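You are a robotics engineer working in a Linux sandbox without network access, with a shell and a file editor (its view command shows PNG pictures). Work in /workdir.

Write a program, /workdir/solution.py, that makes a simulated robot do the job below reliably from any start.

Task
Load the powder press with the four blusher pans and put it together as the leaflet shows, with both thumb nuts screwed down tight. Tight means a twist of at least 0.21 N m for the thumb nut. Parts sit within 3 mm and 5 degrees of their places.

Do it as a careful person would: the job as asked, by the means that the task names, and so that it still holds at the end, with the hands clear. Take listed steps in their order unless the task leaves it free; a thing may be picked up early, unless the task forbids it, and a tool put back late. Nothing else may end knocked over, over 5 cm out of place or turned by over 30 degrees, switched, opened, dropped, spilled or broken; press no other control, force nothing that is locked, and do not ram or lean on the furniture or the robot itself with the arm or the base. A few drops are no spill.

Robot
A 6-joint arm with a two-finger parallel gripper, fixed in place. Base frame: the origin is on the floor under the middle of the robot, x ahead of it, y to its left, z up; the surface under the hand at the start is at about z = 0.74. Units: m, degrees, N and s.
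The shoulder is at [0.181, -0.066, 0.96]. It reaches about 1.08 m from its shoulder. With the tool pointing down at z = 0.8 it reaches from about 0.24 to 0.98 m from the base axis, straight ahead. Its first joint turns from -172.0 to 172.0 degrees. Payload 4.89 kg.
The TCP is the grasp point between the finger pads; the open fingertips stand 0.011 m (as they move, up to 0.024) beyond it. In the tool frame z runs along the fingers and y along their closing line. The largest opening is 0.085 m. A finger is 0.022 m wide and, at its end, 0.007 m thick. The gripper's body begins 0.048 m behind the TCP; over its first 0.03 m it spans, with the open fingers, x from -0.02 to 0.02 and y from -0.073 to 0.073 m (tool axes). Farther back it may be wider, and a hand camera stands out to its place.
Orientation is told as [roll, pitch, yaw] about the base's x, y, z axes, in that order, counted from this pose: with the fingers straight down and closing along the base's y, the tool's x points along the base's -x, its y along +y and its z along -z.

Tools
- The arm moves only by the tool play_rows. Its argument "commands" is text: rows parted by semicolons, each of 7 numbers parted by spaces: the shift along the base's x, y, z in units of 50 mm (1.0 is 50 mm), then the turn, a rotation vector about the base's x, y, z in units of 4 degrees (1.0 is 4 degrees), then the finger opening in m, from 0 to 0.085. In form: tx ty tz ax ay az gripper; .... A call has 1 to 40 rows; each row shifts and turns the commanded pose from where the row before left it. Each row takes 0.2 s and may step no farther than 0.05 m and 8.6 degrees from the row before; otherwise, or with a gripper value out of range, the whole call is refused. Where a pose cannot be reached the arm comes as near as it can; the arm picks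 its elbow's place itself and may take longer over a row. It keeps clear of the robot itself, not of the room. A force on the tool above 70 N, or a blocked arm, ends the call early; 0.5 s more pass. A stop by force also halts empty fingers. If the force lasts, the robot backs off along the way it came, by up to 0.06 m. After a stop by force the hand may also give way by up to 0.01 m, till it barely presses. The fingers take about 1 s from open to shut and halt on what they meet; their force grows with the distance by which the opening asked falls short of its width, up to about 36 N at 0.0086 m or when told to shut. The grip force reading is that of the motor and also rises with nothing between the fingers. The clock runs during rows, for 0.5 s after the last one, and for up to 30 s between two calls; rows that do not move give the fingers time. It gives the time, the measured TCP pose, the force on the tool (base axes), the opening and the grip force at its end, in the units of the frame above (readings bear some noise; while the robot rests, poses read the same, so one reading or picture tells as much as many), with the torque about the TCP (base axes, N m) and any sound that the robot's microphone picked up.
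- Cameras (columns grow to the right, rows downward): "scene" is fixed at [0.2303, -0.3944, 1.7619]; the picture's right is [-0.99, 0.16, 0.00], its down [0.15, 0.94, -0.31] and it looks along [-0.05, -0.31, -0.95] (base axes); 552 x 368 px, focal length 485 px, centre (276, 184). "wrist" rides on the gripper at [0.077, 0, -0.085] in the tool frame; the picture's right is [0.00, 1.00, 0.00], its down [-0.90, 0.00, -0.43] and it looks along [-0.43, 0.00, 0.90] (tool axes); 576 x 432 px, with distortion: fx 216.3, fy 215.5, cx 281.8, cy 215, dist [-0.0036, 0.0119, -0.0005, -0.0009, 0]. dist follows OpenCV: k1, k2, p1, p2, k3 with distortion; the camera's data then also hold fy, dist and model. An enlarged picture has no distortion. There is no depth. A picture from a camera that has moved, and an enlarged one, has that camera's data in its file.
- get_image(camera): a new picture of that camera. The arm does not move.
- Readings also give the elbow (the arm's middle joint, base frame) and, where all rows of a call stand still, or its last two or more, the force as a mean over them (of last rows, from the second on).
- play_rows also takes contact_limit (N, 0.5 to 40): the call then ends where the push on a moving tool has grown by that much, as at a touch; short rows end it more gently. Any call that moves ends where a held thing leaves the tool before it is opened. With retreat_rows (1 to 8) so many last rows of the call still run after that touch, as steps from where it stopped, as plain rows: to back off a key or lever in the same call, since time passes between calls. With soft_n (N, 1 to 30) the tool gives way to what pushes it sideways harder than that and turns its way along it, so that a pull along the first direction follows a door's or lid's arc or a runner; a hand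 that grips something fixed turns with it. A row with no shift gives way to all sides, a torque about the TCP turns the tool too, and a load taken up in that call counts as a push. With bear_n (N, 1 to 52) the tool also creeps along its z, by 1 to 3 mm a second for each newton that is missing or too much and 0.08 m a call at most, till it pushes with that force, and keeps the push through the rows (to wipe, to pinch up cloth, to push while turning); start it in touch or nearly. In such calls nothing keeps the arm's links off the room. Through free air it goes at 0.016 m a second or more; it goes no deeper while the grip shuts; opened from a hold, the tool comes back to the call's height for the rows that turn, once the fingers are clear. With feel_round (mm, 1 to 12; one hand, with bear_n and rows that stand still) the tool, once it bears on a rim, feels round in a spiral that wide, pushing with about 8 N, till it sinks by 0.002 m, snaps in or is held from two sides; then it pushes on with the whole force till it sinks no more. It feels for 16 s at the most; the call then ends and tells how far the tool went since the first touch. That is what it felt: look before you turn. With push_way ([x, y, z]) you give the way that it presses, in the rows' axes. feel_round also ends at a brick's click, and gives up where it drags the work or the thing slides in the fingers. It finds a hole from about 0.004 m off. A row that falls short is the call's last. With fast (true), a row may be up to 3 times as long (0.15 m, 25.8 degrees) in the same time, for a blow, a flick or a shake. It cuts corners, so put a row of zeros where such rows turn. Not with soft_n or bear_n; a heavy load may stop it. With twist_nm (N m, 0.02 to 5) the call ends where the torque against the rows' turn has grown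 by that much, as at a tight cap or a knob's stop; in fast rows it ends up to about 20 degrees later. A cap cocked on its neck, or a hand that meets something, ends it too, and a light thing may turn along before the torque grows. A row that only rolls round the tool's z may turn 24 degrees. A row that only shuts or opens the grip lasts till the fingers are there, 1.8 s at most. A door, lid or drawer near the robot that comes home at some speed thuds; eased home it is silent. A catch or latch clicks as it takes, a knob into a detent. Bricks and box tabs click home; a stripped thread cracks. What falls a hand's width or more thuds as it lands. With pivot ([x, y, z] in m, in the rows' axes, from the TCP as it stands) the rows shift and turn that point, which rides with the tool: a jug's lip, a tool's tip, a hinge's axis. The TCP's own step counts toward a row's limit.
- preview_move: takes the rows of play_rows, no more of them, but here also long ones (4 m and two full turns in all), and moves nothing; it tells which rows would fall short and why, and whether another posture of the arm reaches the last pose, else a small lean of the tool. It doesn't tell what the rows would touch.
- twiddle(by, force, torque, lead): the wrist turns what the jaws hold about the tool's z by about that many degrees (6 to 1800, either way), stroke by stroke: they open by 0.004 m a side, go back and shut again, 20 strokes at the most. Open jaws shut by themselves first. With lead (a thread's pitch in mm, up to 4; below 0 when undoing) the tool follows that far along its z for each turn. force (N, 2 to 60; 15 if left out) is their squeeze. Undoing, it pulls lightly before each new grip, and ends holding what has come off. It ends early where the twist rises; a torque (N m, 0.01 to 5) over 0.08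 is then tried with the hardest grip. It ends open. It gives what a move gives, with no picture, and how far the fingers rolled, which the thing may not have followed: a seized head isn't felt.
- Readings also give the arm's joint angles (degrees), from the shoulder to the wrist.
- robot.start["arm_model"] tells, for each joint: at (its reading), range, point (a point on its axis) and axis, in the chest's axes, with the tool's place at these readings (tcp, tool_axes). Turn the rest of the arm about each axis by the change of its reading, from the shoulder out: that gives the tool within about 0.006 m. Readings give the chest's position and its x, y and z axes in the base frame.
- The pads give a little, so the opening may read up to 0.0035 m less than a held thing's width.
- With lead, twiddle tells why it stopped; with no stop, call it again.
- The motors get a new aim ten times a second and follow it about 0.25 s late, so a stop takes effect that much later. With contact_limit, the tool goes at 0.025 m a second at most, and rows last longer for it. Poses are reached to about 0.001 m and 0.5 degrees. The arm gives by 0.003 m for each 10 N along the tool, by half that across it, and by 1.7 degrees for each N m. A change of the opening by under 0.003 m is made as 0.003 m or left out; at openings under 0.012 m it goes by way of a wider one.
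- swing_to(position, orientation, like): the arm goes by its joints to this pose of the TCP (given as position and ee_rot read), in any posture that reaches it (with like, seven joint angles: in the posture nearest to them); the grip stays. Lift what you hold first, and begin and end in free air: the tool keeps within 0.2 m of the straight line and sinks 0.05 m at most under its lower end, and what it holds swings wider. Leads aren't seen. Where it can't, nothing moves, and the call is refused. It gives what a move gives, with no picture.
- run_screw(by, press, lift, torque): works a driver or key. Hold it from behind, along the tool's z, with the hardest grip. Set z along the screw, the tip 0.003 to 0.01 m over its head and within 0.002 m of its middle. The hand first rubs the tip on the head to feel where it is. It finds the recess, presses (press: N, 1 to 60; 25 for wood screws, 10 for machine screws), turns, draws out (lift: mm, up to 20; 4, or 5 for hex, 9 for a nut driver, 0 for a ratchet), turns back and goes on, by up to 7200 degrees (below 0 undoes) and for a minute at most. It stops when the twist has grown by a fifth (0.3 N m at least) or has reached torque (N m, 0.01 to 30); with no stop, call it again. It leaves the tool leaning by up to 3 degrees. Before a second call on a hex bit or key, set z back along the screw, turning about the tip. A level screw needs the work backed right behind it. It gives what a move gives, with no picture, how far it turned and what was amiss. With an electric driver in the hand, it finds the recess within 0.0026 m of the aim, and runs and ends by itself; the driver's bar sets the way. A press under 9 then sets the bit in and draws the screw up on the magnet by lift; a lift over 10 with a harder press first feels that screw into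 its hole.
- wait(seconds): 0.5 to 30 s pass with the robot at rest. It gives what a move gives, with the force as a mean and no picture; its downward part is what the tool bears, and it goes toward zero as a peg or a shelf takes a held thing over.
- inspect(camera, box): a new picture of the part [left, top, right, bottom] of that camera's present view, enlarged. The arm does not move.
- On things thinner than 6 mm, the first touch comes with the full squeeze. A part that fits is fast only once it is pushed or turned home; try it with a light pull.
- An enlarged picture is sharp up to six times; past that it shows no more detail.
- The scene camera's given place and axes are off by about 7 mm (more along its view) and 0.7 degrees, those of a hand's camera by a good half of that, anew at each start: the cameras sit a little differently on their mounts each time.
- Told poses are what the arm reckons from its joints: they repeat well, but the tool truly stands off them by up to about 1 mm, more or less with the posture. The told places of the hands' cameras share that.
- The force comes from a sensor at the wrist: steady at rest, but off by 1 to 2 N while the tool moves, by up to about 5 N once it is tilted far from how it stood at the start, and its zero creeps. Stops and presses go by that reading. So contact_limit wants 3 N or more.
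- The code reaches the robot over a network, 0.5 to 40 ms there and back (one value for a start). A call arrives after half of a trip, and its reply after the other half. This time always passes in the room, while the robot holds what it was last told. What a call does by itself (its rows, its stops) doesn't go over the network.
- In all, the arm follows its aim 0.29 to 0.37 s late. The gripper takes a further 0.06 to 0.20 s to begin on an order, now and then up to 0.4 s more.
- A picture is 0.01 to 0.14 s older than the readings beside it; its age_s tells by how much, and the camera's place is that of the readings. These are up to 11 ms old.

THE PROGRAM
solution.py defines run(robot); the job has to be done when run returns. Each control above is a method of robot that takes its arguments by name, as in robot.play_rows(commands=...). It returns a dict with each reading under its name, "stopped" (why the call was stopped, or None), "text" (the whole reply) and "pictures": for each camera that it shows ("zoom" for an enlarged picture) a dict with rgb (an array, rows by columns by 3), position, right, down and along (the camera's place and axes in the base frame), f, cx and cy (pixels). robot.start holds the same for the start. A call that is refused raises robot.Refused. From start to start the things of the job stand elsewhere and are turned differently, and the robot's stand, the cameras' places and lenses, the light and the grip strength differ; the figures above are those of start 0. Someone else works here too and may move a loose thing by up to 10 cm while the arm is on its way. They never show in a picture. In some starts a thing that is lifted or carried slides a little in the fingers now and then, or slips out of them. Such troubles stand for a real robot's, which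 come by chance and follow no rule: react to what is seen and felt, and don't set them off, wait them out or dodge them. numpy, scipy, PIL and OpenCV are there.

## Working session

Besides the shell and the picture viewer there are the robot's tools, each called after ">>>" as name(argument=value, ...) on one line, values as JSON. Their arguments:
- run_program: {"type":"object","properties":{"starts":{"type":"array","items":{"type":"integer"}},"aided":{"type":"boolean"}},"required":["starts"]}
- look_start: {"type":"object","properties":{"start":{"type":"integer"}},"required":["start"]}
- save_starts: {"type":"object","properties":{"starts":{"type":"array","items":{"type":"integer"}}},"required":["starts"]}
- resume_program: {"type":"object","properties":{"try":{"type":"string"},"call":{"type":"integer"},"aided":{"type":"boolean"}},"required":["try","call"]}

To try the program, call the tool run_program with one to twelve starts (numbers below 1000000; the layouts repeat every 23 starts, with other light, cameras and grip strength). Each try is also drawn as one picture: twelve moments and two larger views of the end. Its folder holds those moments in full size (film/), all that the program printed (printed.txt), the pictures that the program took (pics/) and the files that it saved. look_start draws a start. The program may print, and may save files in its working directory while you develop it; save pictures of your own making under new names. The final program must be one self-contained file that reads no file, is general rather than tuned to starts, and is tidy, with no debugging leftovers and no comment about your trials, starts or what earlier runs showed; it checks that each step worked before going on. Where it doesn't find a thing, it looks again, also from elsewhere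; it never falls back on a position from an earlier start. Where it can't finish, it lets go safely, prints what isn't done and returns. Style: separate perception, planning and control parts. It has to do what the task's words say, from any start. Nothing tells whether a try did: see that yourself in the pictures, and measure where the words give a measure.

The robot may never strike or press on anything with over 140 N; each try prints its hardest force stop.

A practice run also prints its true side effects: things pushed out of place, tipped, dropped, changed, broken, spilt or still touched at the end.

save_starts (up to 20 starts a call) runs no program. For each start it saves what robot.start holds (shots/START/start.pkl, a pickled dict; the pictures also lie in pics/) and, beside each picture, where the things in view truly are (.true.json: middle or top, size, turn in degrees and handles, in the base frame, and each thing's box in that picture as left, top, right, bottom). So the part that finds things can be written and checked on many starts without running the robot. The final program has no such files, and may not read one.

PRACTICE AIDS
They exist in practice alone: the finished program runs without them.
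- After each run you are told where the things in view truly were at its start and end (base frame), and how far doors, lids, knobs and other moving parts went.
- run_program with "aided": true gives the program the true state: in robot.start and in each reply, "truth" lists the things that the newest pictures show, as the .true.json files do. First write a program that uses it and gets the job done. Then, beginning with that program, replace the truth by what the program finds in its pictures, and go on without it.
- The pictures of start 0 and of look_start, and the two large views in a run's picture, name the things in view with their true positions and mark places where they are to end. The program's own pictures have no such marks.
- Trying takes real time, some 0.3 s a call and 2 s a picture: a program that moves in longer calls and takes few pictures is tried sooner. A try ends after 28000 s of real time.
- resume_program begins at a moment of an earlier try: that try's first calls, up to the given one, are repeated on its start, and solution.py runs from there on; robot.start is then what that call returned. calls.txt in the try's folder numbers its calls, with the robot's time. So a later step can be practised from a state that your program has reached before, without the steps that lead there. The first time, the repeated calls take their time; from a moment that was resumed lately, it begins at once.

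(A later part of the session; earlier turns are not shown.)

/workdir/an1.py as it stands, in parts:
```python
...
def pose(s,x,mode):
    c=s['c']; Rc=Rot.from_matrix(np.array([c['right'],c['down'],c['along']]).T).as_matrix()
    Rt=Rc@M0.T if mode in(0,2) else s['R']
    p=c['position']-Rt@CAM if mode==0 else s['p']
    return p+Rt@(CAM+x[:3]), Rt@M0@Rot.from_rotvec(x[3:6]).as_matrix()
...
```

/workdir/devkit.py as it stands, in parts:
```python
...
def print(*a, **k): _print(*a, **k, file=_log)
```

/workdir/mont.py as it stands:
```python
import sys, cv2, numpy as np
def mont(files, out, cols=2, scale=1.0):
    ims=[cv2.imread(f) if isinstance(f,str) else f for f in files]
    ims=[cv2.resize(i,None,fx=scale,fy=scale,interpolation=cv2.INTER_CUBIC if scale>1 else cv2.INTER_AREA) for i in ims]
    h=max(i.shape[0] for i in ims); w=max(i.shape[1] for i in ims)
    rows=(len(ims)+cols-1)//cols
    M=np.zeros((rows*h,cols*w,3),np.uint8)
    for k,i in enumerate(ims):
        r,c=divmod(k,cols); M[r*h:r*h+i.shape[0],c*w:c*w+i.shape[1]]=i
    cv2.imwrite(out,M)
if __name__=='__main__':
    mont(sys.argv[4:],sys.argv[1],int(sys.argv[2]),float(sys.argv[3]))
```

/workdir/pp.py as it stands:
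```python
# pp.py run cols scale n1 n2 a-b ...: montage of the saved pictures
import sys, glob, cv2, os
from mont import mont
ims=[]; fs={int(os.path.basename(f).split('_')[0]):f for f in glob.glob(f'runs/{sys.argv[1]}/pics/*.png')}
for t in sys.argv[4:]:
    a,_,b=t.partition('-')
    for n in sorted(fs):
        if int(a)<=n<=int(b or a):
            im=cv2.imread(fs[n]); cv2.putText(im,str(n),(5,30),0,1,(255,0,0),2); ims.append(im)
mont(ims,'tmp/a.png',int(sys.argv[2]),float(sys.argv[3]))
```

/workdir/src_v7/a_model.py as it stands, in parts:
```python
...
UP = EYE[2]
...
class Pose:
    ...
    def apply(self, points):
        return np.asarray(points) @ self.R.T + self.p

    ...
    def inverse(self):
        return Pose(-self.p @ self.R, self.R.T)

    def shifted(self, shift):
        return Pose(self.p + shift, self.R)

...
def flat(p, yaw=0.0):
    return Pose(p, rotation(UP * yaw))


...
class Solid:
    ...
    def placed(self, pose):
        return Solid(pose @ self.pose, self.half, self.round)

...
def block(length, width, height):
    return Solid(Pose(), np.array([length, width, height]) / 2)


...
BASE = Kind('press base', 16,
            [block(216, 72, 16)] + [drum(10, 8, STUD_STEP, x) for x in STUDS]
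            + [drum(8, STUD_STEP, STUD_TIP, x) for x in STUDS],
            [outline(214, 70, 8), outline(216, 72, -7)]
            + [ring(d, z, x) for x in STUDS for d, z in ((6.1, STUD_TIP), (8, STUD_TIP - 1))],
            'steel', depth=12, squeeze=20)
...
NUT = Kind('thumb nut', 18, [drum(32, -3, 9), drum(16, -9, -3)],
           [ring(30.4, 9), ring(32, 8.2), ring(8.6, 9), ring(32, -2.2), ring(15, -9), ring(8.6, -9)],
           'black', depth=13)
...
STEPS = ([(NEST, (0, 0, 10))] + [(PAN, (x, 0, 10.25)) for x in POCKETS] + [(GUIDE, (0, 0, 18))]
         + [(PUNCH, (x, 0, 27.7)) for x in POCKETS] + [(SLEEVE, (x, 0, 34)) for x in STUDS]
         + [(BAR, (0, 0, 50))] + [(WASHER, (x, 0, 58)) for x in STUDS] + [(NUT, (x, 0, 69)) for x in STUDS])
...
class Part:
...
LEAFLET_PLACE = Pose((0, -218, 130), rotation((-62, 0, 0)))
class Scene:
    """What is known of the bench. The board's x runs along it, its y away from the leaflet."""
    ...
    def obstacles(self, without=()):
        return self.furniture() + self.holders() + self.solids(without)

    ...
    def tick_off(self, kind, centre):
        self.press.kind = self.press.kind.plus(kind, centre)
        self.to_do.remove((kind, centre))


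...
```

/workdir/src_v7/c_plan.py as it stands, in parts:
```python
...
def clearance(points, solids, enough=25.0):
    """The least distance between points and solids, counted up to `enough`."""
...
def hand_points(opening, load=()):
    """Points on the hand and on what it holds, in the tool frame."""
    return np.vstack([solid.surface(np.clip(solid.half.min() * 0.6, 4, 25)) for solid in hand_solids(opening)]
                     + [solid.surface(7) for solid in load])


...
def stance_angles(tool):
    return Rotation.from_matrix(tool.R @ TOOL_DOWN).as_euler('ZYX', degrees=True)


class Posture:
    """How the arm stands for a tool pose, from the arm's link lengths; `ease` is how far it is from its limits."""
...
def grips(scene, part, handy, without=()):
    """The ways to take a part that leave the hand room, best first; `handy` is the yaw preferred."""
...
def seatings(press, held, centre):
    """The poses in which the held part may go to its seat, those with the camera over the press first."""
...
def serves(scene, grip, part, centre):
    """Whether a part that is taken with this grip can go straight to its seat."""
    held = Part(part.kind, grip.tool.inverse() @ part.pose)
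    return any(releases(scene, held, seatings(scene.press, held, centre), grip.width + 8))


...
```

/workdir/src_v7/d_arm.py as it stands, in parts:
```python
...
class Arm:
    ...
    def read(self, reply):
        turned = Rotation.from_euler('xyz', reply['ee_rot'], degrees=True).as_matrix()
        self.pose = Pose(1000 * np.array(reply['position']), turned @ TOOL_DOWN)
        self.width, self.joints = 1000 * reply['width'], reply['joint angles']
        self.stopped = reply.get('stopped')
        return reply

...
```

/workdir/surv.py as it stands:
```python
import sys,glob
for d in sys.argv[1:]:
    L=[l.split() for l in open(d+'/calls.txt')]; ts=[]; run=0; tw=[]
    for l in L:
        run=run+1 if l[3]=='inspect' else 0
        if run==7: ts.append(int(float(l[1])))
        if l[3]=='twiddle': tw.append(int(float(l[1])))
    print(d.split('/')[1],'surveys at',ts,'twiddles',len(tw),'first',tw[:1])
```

>>> run_program(starts=[18,19,20,21,22,39], aided=false)

```text
start 18: the program ran to its end; ended at 1234 s after 841 calls; force stops 0; side effects: none; picture: runs/036_start18/film.png
truly, at the start (base frame, m): press base middle [0.285, -0.682, 0.788], turned 90.0 degrees; nest plate middle [0.505, -0.807, 0.761], turned -180.0 degrees; guide plate middle [0.055, -0.807, 0.765], turned -180.0 degrees; pressure bar middle [0.28, -0.842, 0.765], turned -180.0 degrees; blusher pan middle [0.58, -0.732, 0.764], turned -180.0 degrees; punch middle [0.06, -0.521, 0.755], turned 155.0 degrees; blusher pan middle [0.528, -0.732, 0.764], turned -180.0 degrees; punch middle [-0.112, -0.818, 0.755], turned -130.0 degrees; blusher pan middle [0.476, -0.732, 0.764], turned -180.0 degrees; punch middle [0.074, -0.697, 0.764], turned 71.0 degrees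; blusher pan middle [0.424, -0.732, 0.764], turned -180.0 degrees; punch middle [0.207, -0.675, 0.764], turned 7.0 degrees; stop sleeve middle [0.571, -0.87, 0.759], turned -72.0 degrees; thick washer middle [0.488, -0.657, 0.763], turned -180.0 degrees; stop sleeve middle [-0.018, -0.892, 0.749], turned 1.0 degrees; thick washer middle [0.072, -0.657, 0.763], turned -180.0 degrees
truly, at the end (base frame, m): press base middle [0.269, -0.543, 0.78], turned 180.0 degrees; nest plate middle [0.269, -0.543, 0.758], turned 180.0 degrees; guide plate middle [0.269, -0.543, 0.766], turned 180.0 degrees; pressure bar middle [0.269, -0.543, 0.798], turned 180.0 degrees; punch middle [0.287, -0.544, 0.776], turned 155.0 degrees; punch middle [0.215, -0.544, 0.776], turned -130.0 degrees; punch middle [0.251, -0.543, 0.776], turned 71.0 degrees; punch middle [0.323, -0.544, 0.776], turned 6.0 degrees; thick washer middle [0.181, -0.543, 0.806], turned 179.0 degrees; stop sleeve middle [0.181, -0.543, 0.782], turned -46.0 degrees; thumb nut middle [0.181, -0.543, 0.817], turned 90.0 degrees; thumb nut middle [0.357, -0.543, 0.817], turned 123.0 degrees; press kit board middle [0.28, -0.737, 0.752], turned 180.0 degrees; press leaflet middle [0.28, -0.979, 0.873], turned -180.0 degrees
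The press is put together and both thumb nuts are tight.

start 19: the program ran to its end; ended at 1228 s after 787 calls; force stops 0; side effects: none; picture: runs/036_start19/film.png
truly, at the start (base frame, m): press base middle [0.225, -0.656, 0.789], turned -144.0 degrees; nest plate middle [0.455, -0.807, 0.761], turned 180.0 degrees; guide plate middle [0.005, -0.807, 0.765], turned 180.0 degrees; pressure bar middle [0.23, -0.842, 0.765], turned 180.0 degrees; blusher pan middle [0.53, -0.732, 0.764], turned 180.0 degrees; punch middle [-0.085, -0.613, 0.764], turned 172.0 degrees; blusher pan middle [0.478, -0.732, 0.764], turned 180.0 degrees; punch middle [-0.075, -0.741, 0.764], turned -154.0 degrees; blusher pan middle [0.426, -0.732, 0.764], turned 180.0 degrees; punch middle [0.034, -0.732, 0.764], turned -180.0 degrees; blusher pan middle [0.374, -0.732, 0.764], turned 180.0 degrees; punch middle [0.08, -0.706, 0.764], turned -115.0 degrees; stop sleeve middle [0.586, -0.571, 0.75], turned -146.0 degrees; thick washer middle [0.438, -0.657, 0.763], turned 180.0 degrees; stop sleeve middle [-0.034, -0.858, 0.759], turned 13.0 degrees; thick washer middle [0.022, -0.657, 0.763], turned -180.0 degrees
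truly, at the end (base frame, m): press base middle [0.221, -0.713, 0.789], turned 179.0 degrees; nest plate middle [0.221, -0.713, 0.767], turned 179.0 degrees; guide plate middle [0.005, -0.807, 0.765], turned -180.0 degrees; pressure bar middle [0.23, -0.842, 0.765], turned -180.0 degrees; blusher pan middle [0.203, -0.712, 0.768], turned 180.0 degrees; punch middle [-0.085, -0.613, 0.764], turned 172.0 degrees; blusher pan middle [0.167, -0.711, 0.768], turned 178.0 degrees; punch middle [-0.075, -0.741, 0.764], turned -154.0 degrees; blusher pan middle [0.355, -0.72, 0.752], turned 28.0 degrees; punch middle [0.034, -0.732, 0.764], turned -180.0 degrees; blusher pan middle [0.24, -0.712, 0.768], turned 144.0 degrees; punch middle [0.08, -0.706, 0.764], turned -114.0 degrees; stop sleeve middle [0.586, -0.571, 0.75], turned -146.0 degrees; thick washer middle [0.438, -0.657, 0.763], turned -180.0 degrees; stop sleeve middle [-0.034, -0.858, 0.759], turned 13.0 degrees; thick washer middle [0.022, -0.657, 0.763], turned -180.0 degrees
Stopped: no blusher pan was found. Not done: blusher pan, guide plate, punch, punch, punch, punch, stop sleeve, stop sleeve, pressure bar, thick washer, thick washer, thumb nut, thumb nut.

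start 20: the program ran to its end; ended at 1301 s after 823 calls; force stops 0; side effects: none; picture: runs/036_start20/film.png
truly, at the start (base frame, m): press base middle [0.22, -0.697, 0.789], turned 91.0 degrees; nest plate middle [0.405, -0.807, 0.761], turned 180.0 degrees; guide plate middle [-0.045, -0.807, 0.765], turned 180.0 degrees; pressure bar middle [0.18, -0.842, 0.765], turned 180.0 degrees; blusher pan middle [0.48, -0.732, 0.764], turned -180.0 degrees; punch middle [-0.047, -0.743, 0.764], turned -95.0 degrees; blusher pan middle [0.428, -0.732, 0.764], turned 180.0 degrees; punch middle [-0.2, -0.796, 0.752], turned 92.0 degrees; blusher pan middle [0.376, -0.732, 0.764], turned 180.0 degrees; punch middle [0.108, -0.691, 0.764], turned 157.0 degrees; blusher pan middle [0.324, -0.732, 0.764], turned 180.0 degrees; punch middle [0.038, -0.666, 0.764], turned 62.0 degrees; stop sleeve middle [0.481, -0.607, 0.759], turned -161.0 degrees; thick washer middle [0.388, -0.657, 0.763], turned 180.0 degrees; stop sleeve middle [-0.052, -0.49, 0.75], turned 98.0 degrees; thick washer middle [-0.028, -0.657, 0.763], turned 180.0 degrees
truly, at the end (base frame, m): press base middle [0.22, -0.697, 0.789], turned 91.0 degrees; nest plate middle [0.221, -0.697, 0.767], turned -89.0 degrees; guide plate middle [0.221, -0.697, 0.775], turned -89.0 degrees; pressure bar middle [0.221, -0.697, 0.807], turned -89.0 degrees; punch middle [0.22, -0.679, 0.785], turned 85.0 degrees; punch middle [0.22, -0.643, 0.785], turned 85.0 degrees; stop sleeve middle [0.218, -0.609, 0.791], turned -36.0 degrees; thick washer middle [0.22, -0.608, 0.815], turned 1.0 degrees; thumb nut middle [0.219, -0.609, 0.826], turned -177.0 degrees; thumb nut middle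 [0.222, -0.785, 0.826], turned -136.0 degrees; press kit board middle [0.18, -0.737, 0.752], turned 180.0 degrees; press leaflet middle [0.18, -0.979, 0.873], turned -180.0 degrees
The press is put together and both thumb nuts are tight.

start 21: the program ran to its end; ended at 2387 s after 2213 calls; force stops 0; side effects: none; picture: runs/036_start21/film.png
truly, at the start (base frame, m): press base middle [0.068, -0.684, 0.789], turned -90.0 degrees; nest plate middle [0.355, -0.807, 0.761], turned 180.0 degrees; guide plate middle [-0.095, -0.807, 0.765], turned 180.0 degrees; pressure bar middle [0.13, -0.842, 0.765], turned 180.0 degrees; blusher pan middle [0.43, -0.732, 0.764], turned 180.0 degrees; punch middle [-0.281, -0.697, 0.755], turned 76.0 degrees; blusher pan middle [0.378, -0.732, 0.764], turned 180.0 degrees; punch middle [-0.24, -0.641, 0.752], turned 85.0 degrees; blusher pan middle [0.326, -0.732, 0.764], turned 180.0 degrees; punch middle [-0.066, -0.732, 0.764], turned -180.0 degrees; blusher pan middle [0.274, -0.732, 0.764], turned 180.0 degrees; punch middle [0.001, -0.702, 0.764], turned -115.0 degrees; stop sleeve middle [0.497, -0.528, 0.75], turned 9.0 degrees; thick washer middle [0.338, -0.657, 0.763], turned 180.0 degrees; stop sleeve middle [-0.128, -0.476, 0.75], turned -79.0 degrees; thick washer middle [-0.078, -0.657, 0.763], turned 180.0 degrees
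truly, at the end (base frame, m): press base middle [0.12, -0.542, 0.78], turned 180.0 degrees; nest plate middle [0.12, -0.543, 0.758], turned 180.0 degrees; guide plate middle [0.119, -0.543, 0.766], turned 180.0 degrees; pressure bar middle [0.12, -0.543, 0.798], turned 180.0 degrees; punch middle [0.173, -0.543, 0.776], turned 45.0 degrees; punch middle [0.138, -0.543, 0.776], turned -159.0 degrees; punch middle [0.102, -0.543, 0.776], turned -179.0 degrees; punch middle [0.065, -0.542, 0.776], turned -116.0 degrees; thick washer middle [0.207, -0.543, 0.806], turned 179.0 degrees; stop sleeve middle [0.207, -0.543, 0.782], turned -78.0 degrees; thick washer middle [0.032, -0.543, 0.806], turned -150.0 degrees; thumb nut middle [0.184, -0.699, 0.758], turned -114.0 degrees; thumb nut middle [0.16, -0.647, 0.758], turned -75.0 degrees; press kit board middle [0.13, -0.737, 0.752], turned 180.0 degrees; press leaflet middle [0.148, -0.98, 0.873], turned -180.0 degrees
Stopped: the thumb nut could not be stood up. Not done: thumb nut, thumb nut.

start 22: the program ran to its end; ended at 1272 s after 832 calls; force stops 0; side effects: none; picture: runs/036_start22/film.png
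truly, at the start (base frame, m): press base middle [0.479, 0.521, 0.789], turned -45.0 degrees; nest plate middle [0.39, 0.751, 0.761], turned -45.0 degrees; guide plate middle [0.709, 0.433, 0.765], turned -45.0 degrees; pressure bar middle [0.574, 0.617, 0.765], turned -45.0 degrees; blusher pan middle [0.284, 0.751, 0.764], turned -45.0 degrees; punch middle [0.69, 0.197, 0.752], turned 43.0 degrees; blusher pan middle [0.321, 0.714, 0.764], turned -45.0 degrees; punch middle [0.427, 0.436, 0.764], turned -148.0 degrees; blusher pan middle [0.358, 0.677, 0.764], turned -45.0 degrees; punch middle [0.631, 0.382, 0.764], turned -101.0 degrees; blusher pan middle [0.395, 0.641, 0.764], turned -45.0 degrees; punch middle [0.598, 0.437, 0.764], turned -45.0 degrees; stop sleeve middle [0.423, 0.796, 0.759], turned -132.0 degrees; thick washer middle [0.296, 0.633, 0.763], turned -45.0 degrees; stop sleeve middle [0.742, 0.192, 0.75], turned -134.0 degrees; thick washer middle [0.59, 0.339, 0.763], turned -45.0 degrees
truly, at the end (base frame, m): press base middle [0.479, 0.521, 0.789], turned -45.0 degrees; nest plate middle [0.479, 0.522, 0.767], turned -45.0 degrees; guide plate middle [0.479, 0.521, 0.775], turned -45.0 degrees; pressure bar middle [0.479, 0.522, 0.807], turned -45.0 degrees; punch middle [0.441, 0.56, 0.785], turned -84.0 degrees; punch middle [0.518, 0.483, 0.785], turned -146.0 degrees; thick washer middle [0.417, 0.584, 0.815], turned -45.0 degrees; stop sleeve middle [0.417, 0.584, 0.791], turned -134.0 degrees; thumb nut middle [0.541, 0.459, 0.826], turned -115.0 degrees; thumb nut middle [0.417, 0.584, 0.826], turned -18.0 degrees; press kit board middle [0.5, 0.542, 0.752], turned -45.0 degrees; press leaflet middle [0.671, 0.713, 0.873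], turned -45.0 degrees
The press is put together and both thumb nuts are tight.

start 39: the program ran to its end; ended at 1134 s after 744 calls; force stops 0; side effects: none; picture: runs/036_start39/film.png
truly, at the start (base frame, m): press base middle [0.23, -0.707, 0.789], turned 180.0 degrees; nest plate middle [0.455, -0.807, 0.761], turned 180.0 degrees; guide plate middle [0.005, -0.807, 0.765], turned 180.0 degrees; pressure bar middle [0.23, -0.842, 0.765], turned 180.0 degrees; blusher pan middle [0.53, -0.732, 0.764], turned 180.0 degrees; punch middle [-0.06, -0.66, 0.764], turned -152.0 degrees; blusher pan middle [0.478, -0.732, 0.764], turned 180.0 degrees; punch middle [-0.18, -0.768, 0.755], turned 138.0 degrees; blusher pan middle [0.426, -0.732, 0.764], turned 180.0 degrees; punch middle [0.034, -0.732, 0.764], turned 180.0 degrees; blusher pan middle [0.374, -0.732, 0.764], turned 180.0 degrees; punch middle [0.092, -0.722, 0.764], turned 10.0 degrees; stop sleeve middle [0.479, -0.501, 0.75], turned -137.0 degrees; thick washer middle [0.438, -0.657, 0.763], turned 180.0 degrees; stop sleeve middle [0.122, -0.607, 0.759], turned 85.0 degrees; thick washer middle [0.022, -0.657, 0.763], turned 180.0 degrees
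truly, at the end (base frame, m): press base middle [0.23, -0.707, 0.789], turned 180.0 degrees; nest plate middle [0.23, -0.707, 0.767], turned 180.0 degrees; guide plate middle [0.23, -0.707, 0.775], turned 180.0 degrees; pressure bar middle [0.23, -0.707, 0.807], turned 180.0 degrees; punch middle [0.284, -0.708, 0.785], turned 138.0 degrees; stop sleeve middle [0.318, -0.708, 0.791], turned -136.0 degrees; thick washer middle [0.317, -0.708, 0.815], turned 180.0 degrees; thumb nut middle [0.142, -0.707, 0.826], turned 72.0 degrees; thumb nut middle [0.318, -0.707, 0.826], turned 153.0 degrees; press kit board middle [0.23, -0.737, 0.752], turned 180.0 degrees; press leaflet middle [0.28, -0.983, 0.873], turned -179.0 degrees
The press is put together and both thumb nuts are tight.
```

```bash
cd /workdir; python3 surv.py runs/036_*; ls runs/036_start19/pics/*.png | xargs -n1 basename | awk -F_ '{print $1}' | sort -n | awk '$1>200 && $1<420 {printf "%s ", $1}'; echo; awk '$1>200 && $1<330' runs/036_start19/calls.txt | awk '{printf "%s:%d:%s ", $1,$2,substr($4,1,2)} END{print ""}'
```

```text
036_start18 surveys at [3, 6] twiddles 15 first [721]
036_start19 surveys at [5, 7, 175, 177, 179, 218, 220, 274, 276, 278, 313, 315, 439, 442, 475, 479, 482, 576, 578, 697, 699, 733, 737, 739, 773, 775, 777, 803, 805, 925, 928, 962, 965, 968, 1002, 1004, 1006, 1032, 1034, 1151, 1154, 1187, 1191, 1194] twiddles 0 first []
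036_start20 surveys at [4, 6, 467, 470, 583, 586] twiddles 14 first [844]
036_start21 surveys at [9, 11, 389, 391, 393, 427, 430, 639, 642, 752, 754, 1086, 1088, 1090, 1119, 1121, 1273, 1275, 1277, 1306, 1308, 1464, 1466, 1468, 1498, 1501, 1656, 1658, 1660, 1690, 1692, 1846, 1849, 1851, 1880, 1882, 2007, 2009, 2011, 2040, 2043, 2199, 2201, 2203, 2233, 2235] twiddles 0 first []
036_start22 surveys at [2, 5, 922, 924, 926, 952, 955] twiddles 14 first [694]
036_start39 surveys at [3, 6] twiddles 14 first [653]
202 205 206 209 212 213 217 220 221 224 227 228 232 233 234 235 236 237 238 241 242 243 244 245 246 247 252 256 266 275 276 277 278 279 280 281 284 285 286 287 288 289 290 293 294 295 296 297 298 299 303 306 307 310 313 314 317 320 321 325 326 327 328 329 330 331 334 335 336 337 338 339 340 344 345 348 349 353 354 357 358 362 363 366 367 371 372 373 374 375 376 377 380 381 382 383 384 385 386 390 391 392 393 394 395 396 399 400 401 402 403 404 405 408 409 410 411 412 413 414 419 
201:211:pl 202:211:in 203:211:pr 204:213:pl 205:213:in 206:213:in 207:214:pr 208:217:pl 209:217:in 210:217:in 211:217:in 212:217:in 213:217:in 214:217:in 215:218:in 216:218:pr 217:220:pl 218:220:in 219:220:in 220:220:in 221:220:in 222:220:in 223:220:in 224:220:in 225:250:pr 226:250:pr 227:253:pl 228:253:in 229:253:pr 230:253:pr 231:255:pl 232:255:in 233:257:pl 234:258:pl 235:260:pl 236:261:pl 237:261:pl 238:263:pl 239:263:pr 240:264:pl 241:264:in 242:264:pr 243:265:pl 244:267:pl 245:267:pr 246:268:pl 247:268:pr 248:272:pl 249:273:pl 250:273:in 251:273:in 252:273:in 253:273:in 254:273:in 255:274:in 256:274:in 257:274:pr 258:276:pl 259:276:in 260:276:in 261:276:in 262:276:in 263:276:in 264:276:in 265:276:in 266:276:pr 267:278:pl 268:278:in 269:278:in 270:278:in 271:278:in 272:278:in 273:278:in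 274:278:in 275:293:pr 276:296:pl 277:296:in 278:296:pr 279:298:pl 280:298:in 281:298:in 282:299:pr 283:301:pl 284:301:in 285:301:pr 286:303:pl 287:303:in 288:303:in 289:304:pr 290:306:pl 291:306:in 292:306:pr 293:308:pl 294:308:in 295:308:in 296:309:pr 297:312:pl 298:312:in 299:312:in 300:313:in 301:313:in 302:313:in 303:313:in 304:313:in 305:313:pr 306:315:pl 307:315:in 308:315:in 309:315:in 310:315:in 311:315:in 312:315:in 313:315:in 314:345:pr 315:347:pl 316:347:in 317:347:in 318:347:pr 319:352:pl 320:352:in 321:352:in 322:373:pr 323:378:pl 324:378:in 325:378:in 326:378:pr 327:384:pl 328:384:in 329:384:in 
```

View /workdir/runs/036_start19/film.png

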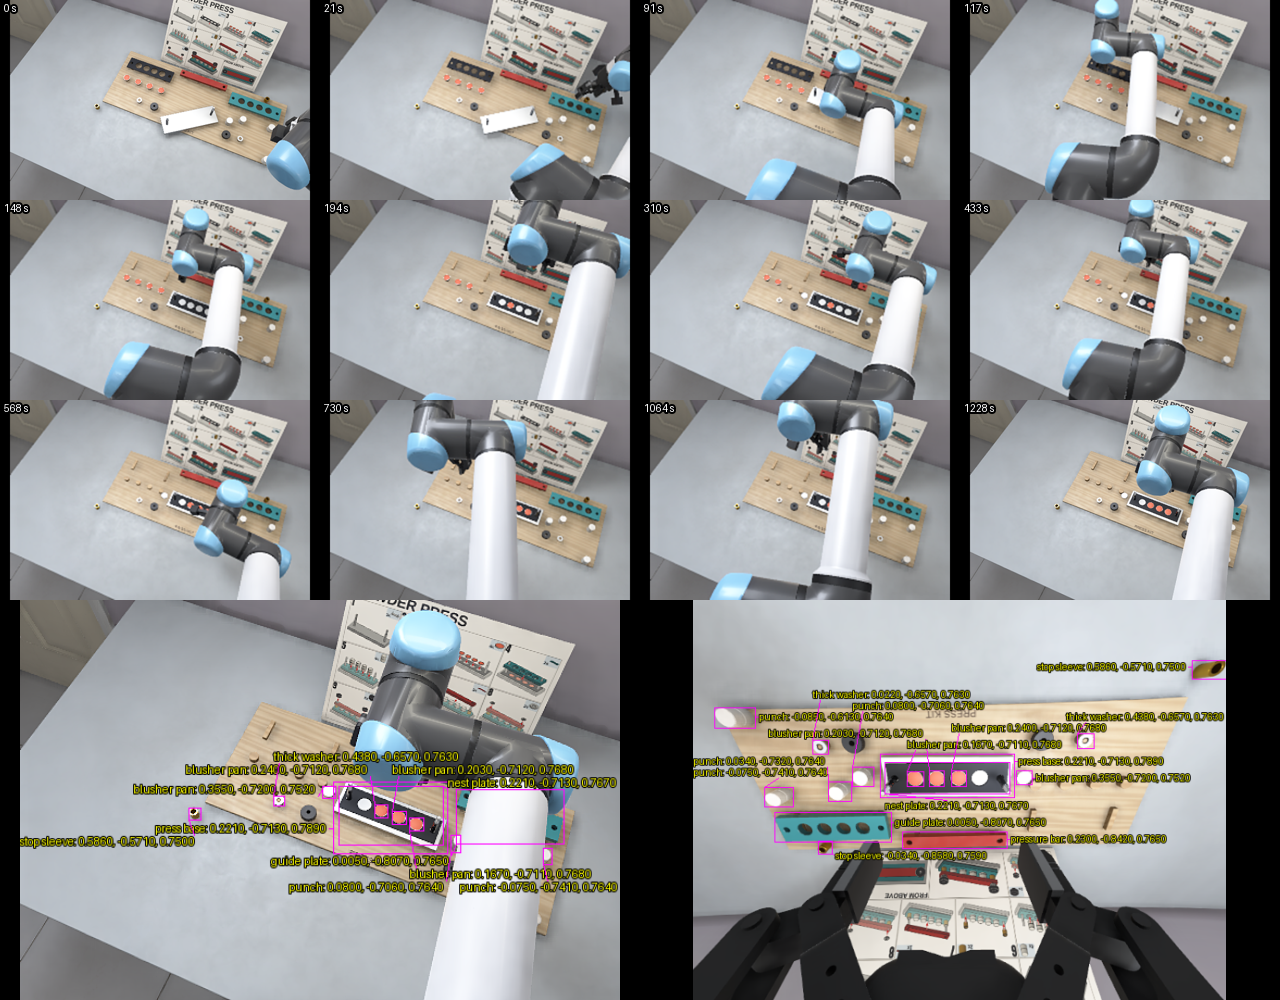

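```bash
cd /workdir; python3 pp.py 036_start19 4 0.56 160-200 202 252 256 266 287 288 296 297 | head; python3 -c "
import cv2; print(cv2.imread('/workdir/tmp/a.png').shape)"
```

```text
(1952, 1292, 3)
```

View /workdir/tmp/a.png

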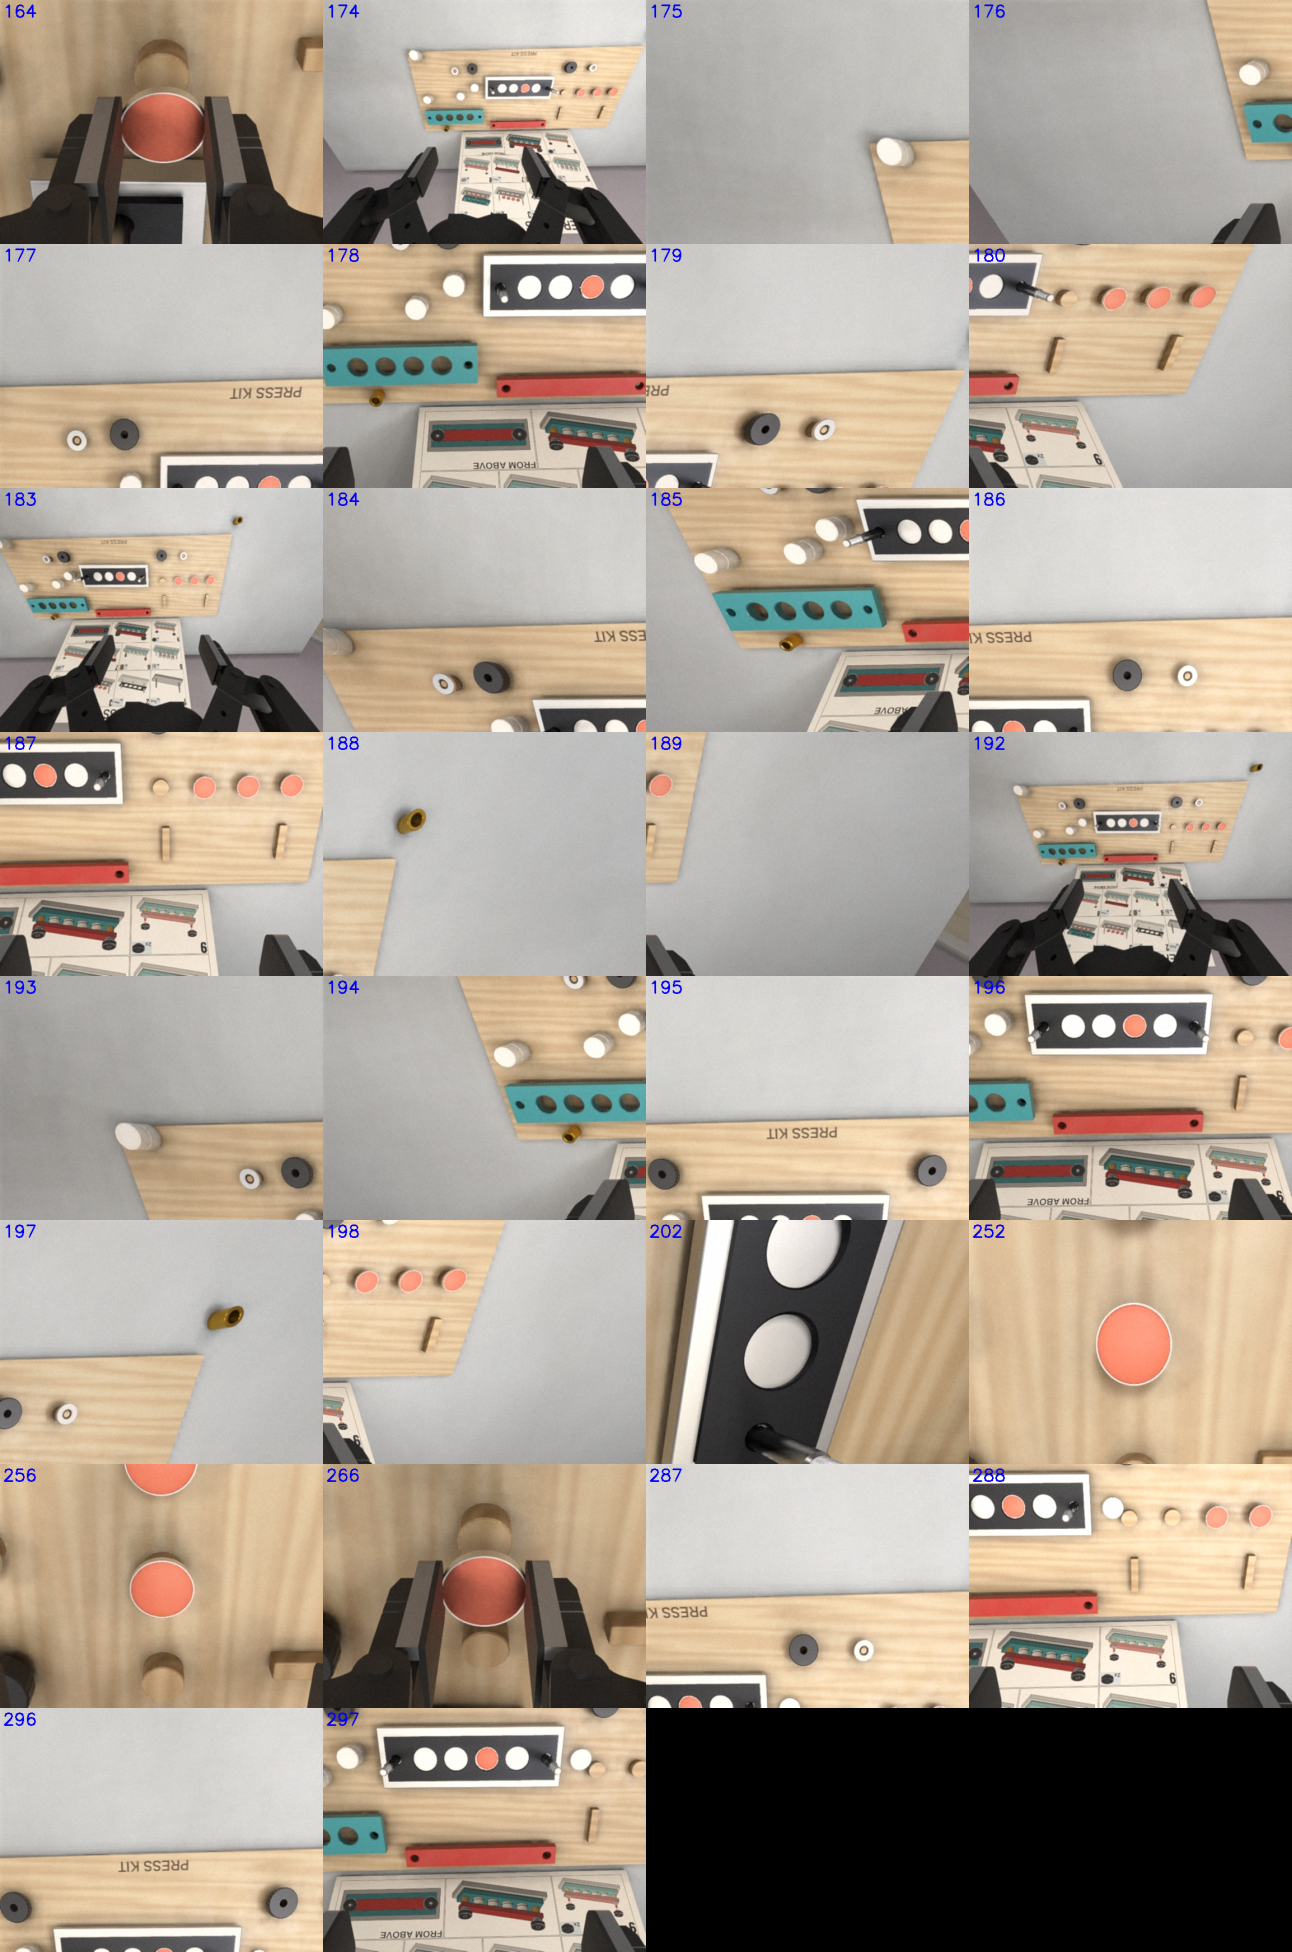

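View /workdir/runs/036_start21/film.png

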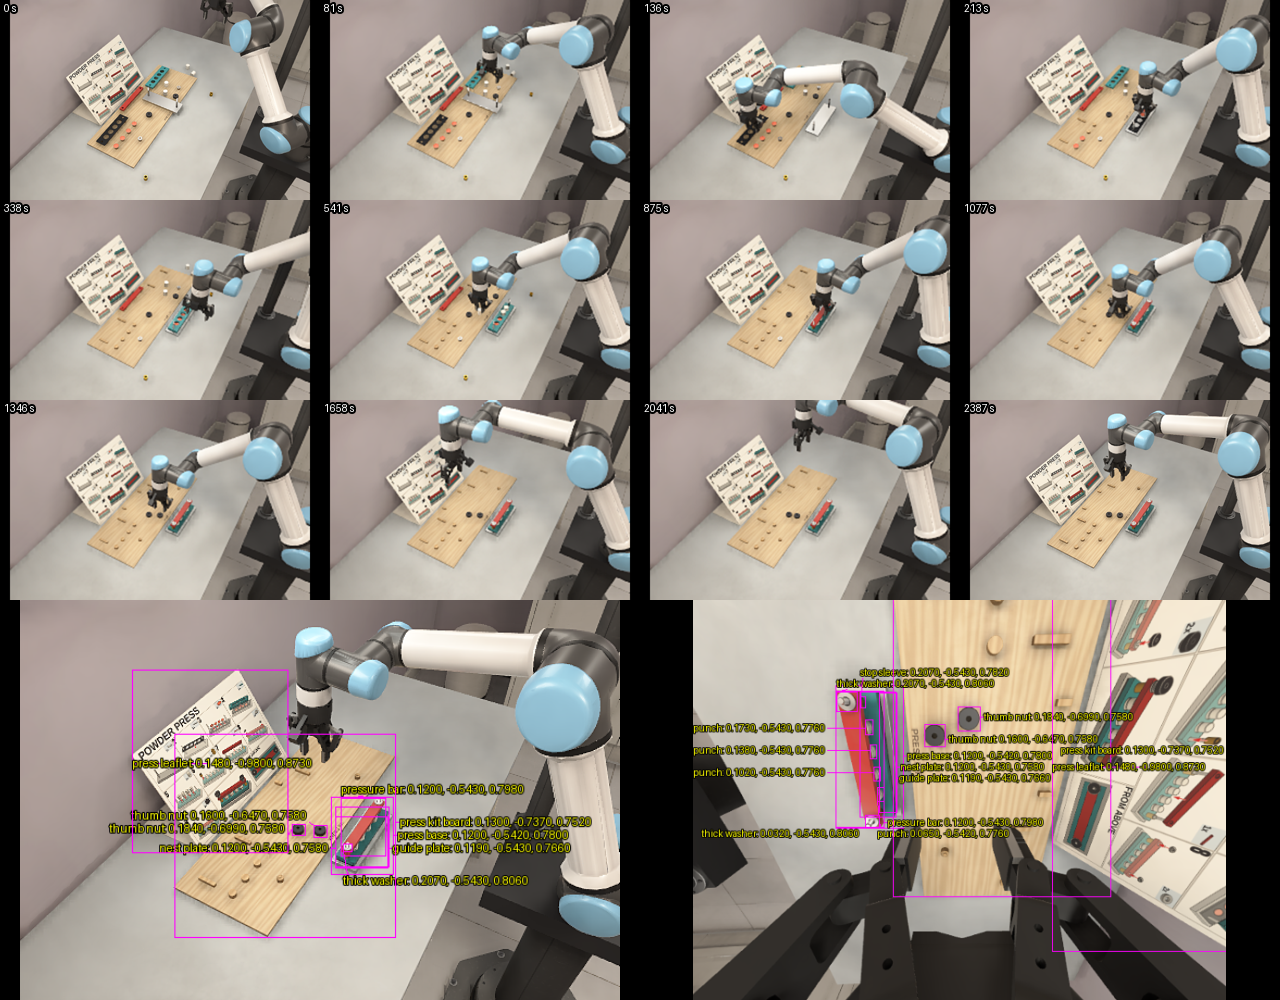

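```bash
cd /workdir; awk '$2>930 && $2<1090' runs/036_start21/calls.txt | awk '{printf "%s:%d:%s ", $1,$2,substr($4,1,2)} END{print ""}'; ls runs/036_start21/pics/*.png | xargs -n1 basename | awk -F_ '{print $1}' | sort -n | awk '$1>850 && $1<1100 {printf "%s ", $1}'
```

```text
821:931:pl 822:931:in 823:932:pr 824:932:pr 825:933:pl 826:933:in 827:935:pl 828:937:pl 829:938:pl 830:939:pl 831:940:pl 832:942:pl 833:942:pr 834:943:pl 835:943:in 836:944:pr 837:944:pl 838:946:pl 839:946:in 840:946:in 841:947:pl 842:950:pl 843:951:pl 844:953:pl 845:953:pr 846:955:pl 847:956:pl 848:956:in 849:956:pr 850:959:pl 851:959:in 852:959:in 853:960:pr 854:960:pr 855:966:pl 856:966:in 857:966:pr 858:966:pr 859:967:pl 860:967:in 861:969:pl 862:970:pl 863:972:pl 864:974:pl 865:974:pr 866:975:pl 867:975:in 868:976:pr 869:976:pl 870:978:pl 871:978:in 872:979:pl 873:982:pl 874:983:pl 875:985:pl 876:987:pl 877:987:pr 878:987:pr 879:988:pl 880:990:pl 881:990:in 882:991:pr 883:991:pr 884:992:pl 885:992:in 886:994:pl 887:995:pl 888:997:pl 889:999:pl 890:999:pr 891:1000:pl 892:1000:in 893:1000:pr 894:1001:pl 895:1001:in 896:1002:pl 897:1005:pl 898:1007:pl 899:1008:pl 900:1010:pl 901:1010:pr 902:1010:pr 903:1012:pl 904:1013:pl 905:1013:in 906:1014:pr 907:1014:pr 908:1015:pl 909:1015:in 910:1017:pl 911:1018:pl 912:1020:pl 913:1022:pl 914:1022:pr 915:1023:pl 916:1023:in 917:1023:pr 918:1024:pl 919:1024:in 920:1025:pl 921:1028:pl 922:1030:pl 923:1031:pl 924:1033:pl 925:1033:pr 926:1033:pr 927:1035:pl 928:1036:pl 929:1036:in 930:1037:pr 931:1037:pr 932:1038:pl 933:1038:in 934:1040:pl 935:1041:pl 936:1043:pl 937:1045:pl 938:1045:pr 939:1046:pl 940:1046:in 941:1046:pr 942:1047:pl 943:1047:in 944:1049:pl 945:1051:pl 946:1053:pl 947:1054:pl 948:1056:pl 949:1056:pr 950:1057:pr 951:1058:pl 952:1060:pl 953:1060:in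 954:1060:pr 955:1060:pr 956:1062:pl 957:1062:in 958:1063:pl 959:1065:pl 960:1067:pl 961:1068:pl 962:1069:pr 963:1070:pl 964:1070:in 965:1070:pr 966:1071:pl 967:1071:in 968:1072:pl 969:1074:pl 970:1076:pl 971:1078:pl 972:1080:pl 973:1080:pr 974:1081:pl 975:1081:pr 976:1084:pl 977:1086:pl 978:1086:in 979:1086:in 980:1086:in 981:1086:in 982:1086:in 983:1086:in 984:1086:in 985:1086:pr 986:1088:pl 987:1088:in 988:1088:in 989:1088:in 990:1088:in 991:1088:in 992:1088:in 993:1088:in 994:1088:pr 
853 854 863 866 867 871 875 884 888 889 897 900 901 905 909 917 921 931 935 942 945 955 959 967 970 980 984 991 994 1004 1008 1015 1018 1030 1031 1032 1033 1034 1035 1036 1039 1040 1041 1042 1043 1044 1045 1048 1049 1050 1051 1052 1053 1054 1057 1060 1061 1064 1067 1068 1071 1072 1073 1074 1075 1076 1077 1080 1081 1082 1083 1084 1085 1086 1091 1095 
```

```bash
cd /workdir; cat > t30.py <<'EOF'
exec(open('dv.py').read())
sc=Scene(); sc.board=flat((130,-737,744.5),0); sc.leaflet=block(428,316,5).placed((sc.board@LEAFLET_PLACE).shifted((18,0,0)))
for yaw in (180,0):
    sc.to_do=list(STEPS); sc.press=Part(BASE,flat((120,-542.5,748),yaw)); sc.parts=[sc.press]
    for s in STEPS[:-2]: sc.tick_off(*s)
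    nut=Part(NUT,flat((160,-647,758))); sc.parts+=[nut,Part(NUT,flat((184,-699,758)))]
    for kind,centre in STEPS[-2:]:
        G=list(itertools.islice(grips(sc,nut,0),6)); print(yaw,centre,[(stance_angles(g.tool).round(),g.rest is None,serves(sc,g,nut,centre)) for g in G[:3]])
        g=G[0]; held=Part(NUT,g.tool.inverse()@nut.pose); body=hand_points(40); ob=sc.obstacles()
        for place in seatings(sc.press,held,centre):
            tool=place@held.pose.inverse(); P=Posture(tool); Q=Posture(tool.shifted(UP*40)); pts=tool.apply(body); low=pts[:,2]<pts[:,2].min()+10
            print('    ',tool.p,stance_angles(tool).round(),'ease %.1f %.1f'%(P.ease,Q.ease),'headroom %.1f %.1f'%(P.headroom,Q.headroom),'swing %.0f twist %.0f'%(P.swing,P.twist),P.strained,'clear %.1f %.1f'%(clearance(pts[~low],ob),clearance(pts[low]+UP*9,ob)))
EOF
python3 t30.py; python3 pp.py 036_start21 4 0.56 897 900 901 905 909 917 921 931
```

```text
180 (-88.0, 0, 69) [(array([0., 0., 0.]), True, True), (array([15.,  0.,  0.]), True, True), (array([-15.,   0.,   0.]), True, True)]
     [ 208.  -542.5  836.4] [-0.  0.  0.] ease 41.9 38.1 headroom 41.9 38.1 swing -88 twist -88 False clear 16.4 16.1
     [ 208.  -542.5  836.4] [180.   0.   0.] ease 41.9 38.1 headroom 41.9 38.1 swing -88 twist 92 False clear 16.4 16.1
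     [ 208.  -542.5  836.4] [30.  0.  0.] ease 41.9 38.1 headroom 41.9 38.1 swing -88 twist -118 False clear 16.4 16.1
     [ 208.  -542.5  836.4] [-30.   0.   0.] ease 41.9 38.1 headroom 41.9 38.1 swing -88 twist -58 False clear 16.4 16.1
     [ 208.  -542.5  836.4] [150.   0.   0.] ease 41.9 38.1 headroom 41.9 38.1 swing -88 twist 122 False clear 16.4 16.1
     [ 208.  -542.5  836.4] [-150.    0.    0.] ease 41.9 38.1 headroom 41.9 38.1 swing -88 twist 62 False clear 16.4 16.1
180 (88.0, 0, 69) [(array([0., 0., 0.]), True, False), (array([15.,  0.,  0.]), True, False), (array([-15.,   0.,   0.]), True, False)]
     [  32.  -542.5  836.4] [180.   0.   0.] ease 3.0 -1.0 headroom 3.0 -1.0 swing -107 twist 73 False clear 16.4 16.1
     [  32.  -542.5  836.4] [-0.  0.  0.] ease 3.0 -1.0 headroom 3.0 -1.0 swing -107 twist -107 False clear 16.4 16.1
     [  32.  -542.5  836.4] [-150.    0.    0.] ease 3.0 -1.0 headroom 3.0 -1.0 swing -107 twist 43 False clear 16.4 16.1
     [  32.  -542.5  836.4] [150.   0.   0.] ease 3.0 -1.0 headroom 3.0 -1.0 swing -107 twist 103 False clear 16.4 16.1
     [  32.  -542.5  836.4] [-30.   0.   0.] ease 3.0 -1.0 headroom 3.0 -1.0 swing -107 twist -77 False clear 16.4 16.1
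     [  32.  -542.5  836.4] [30.  0.  0.] ease 3.0 -1.0 headroom 3.0 -1.0 swing -107 twist -137 False clear 16.4 16.1
0 (-88.0, 0, 69) [(array([0., 0., 0.]), True, False), (array([15.,  0.,  0.]), True, False), (array([-15.,   0.,   0.]), True, False)]
     [  32.  -542.5  836.4] [180.   0.   0.] ease 3.0 -1.0 headroom 3.0 -1.0 swing -107 twist 73 False clear 16.4 16.1
     [  32.  -542.5  836.4] [-0.  0.  0.] ease 3.0 -1.0 headroom 3.0 -1.0 swing -107 twist -107 False clear 16.4 16.1
     [  32.  -542.5  836.4] [-150.    0.    0.] ease 3.0 -1.0 headroom 3.0 -1.0 swing -107 twist 43 False clear 16.4 16.1
     [  32.  -542.5  836.4] [150.   0.   0.] ease 3.0 -1.0 headroom 3.0 -1.0 swing -107 twist 103 False clear 16.4 16.1
     [  32.  -542.5  836.4] [-30.   0.   0.] ease 3.0 -1.0 headroom 3.0 -1.0 swing -107 twist -77 False clear 16.4 16.1
     [  32.  -542.5  836.4] [30.  0.  0.] ease 3.0 -1.0 headroom 3.0 -1.0 swing -107 twist -137 False clear 16.4 16.1
0 (88.0, 0, 69) [(array([0., 0., 0.]), True, True), (array([15.,  0.,  0.]), True, True), (array([-15.,   0.,   0.]), True, True)]
     [ 208.  -542.5  836.4] [0. 0. 0.] ease 41.9 38.1 headroom 41.9 38.1 swing -88 twist -88 False clear 16.4 16.1
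     [ 208.  -542.5  836.4] [180.   0.   0.] ease 41.9 38.1 headroom 41.9 38.1 swing -88 twist 92 False clear 16.4 16.1
     [ 208.  -542.5  836.4] [30.  0.  0.] ease 41.9 38.1 headroom 41.9 38.1 swing -88 twist -118 False clear 16.4 16.1
     [ 208.  -542.5  836.4] [-30.   0.   0.] ease 41.9 38.1 headroom 41.9 38.1 swing -88 twist -58 False clear 16.4 16.1
     [ 208.  -542.5  836.4] [150.   0.   0.] ease 41.9 38.1 headroom 41.9 38.1 swing -88 twist 122 False clear 16.4 16.1
     [ 208.  -542.5  836.4] [-150.    0.    0.] ease 41.9 38.1 headroom 41.9 38.1 swing -88 twist 62 False clear 16.4 16.1
```

View /workdir/tmp/a.png

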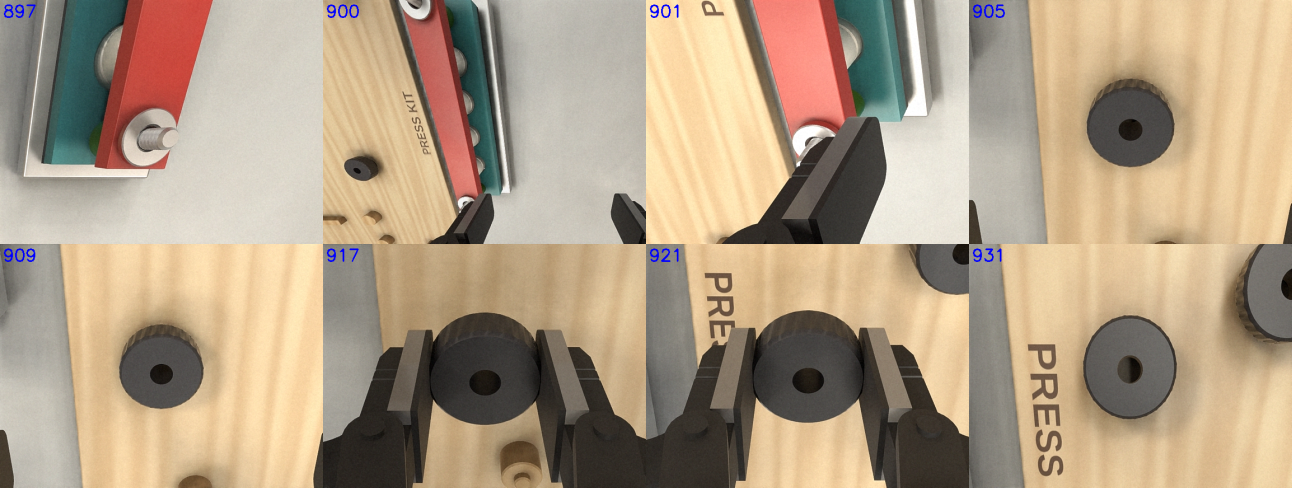

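>>> save_starts(starts=[18,19,20,21,22])

```text
shots/18: start.pkl, pics/000_scene.true.json, pics/000_wrist.true.json
shots/19: start.pkl, pics/000_scene.true.json, pics/000_wrist.true.json
shots/20: start.pkl, pics/000_scene.true.json, pics/000_wrist.true.json
shots/21: start.pkl, pics/000_scene.true.json, pics/000_wrist.true.json
shots/22: start.pkl, pics/000_scene.true.json, pics/000_wrist.true.json
```

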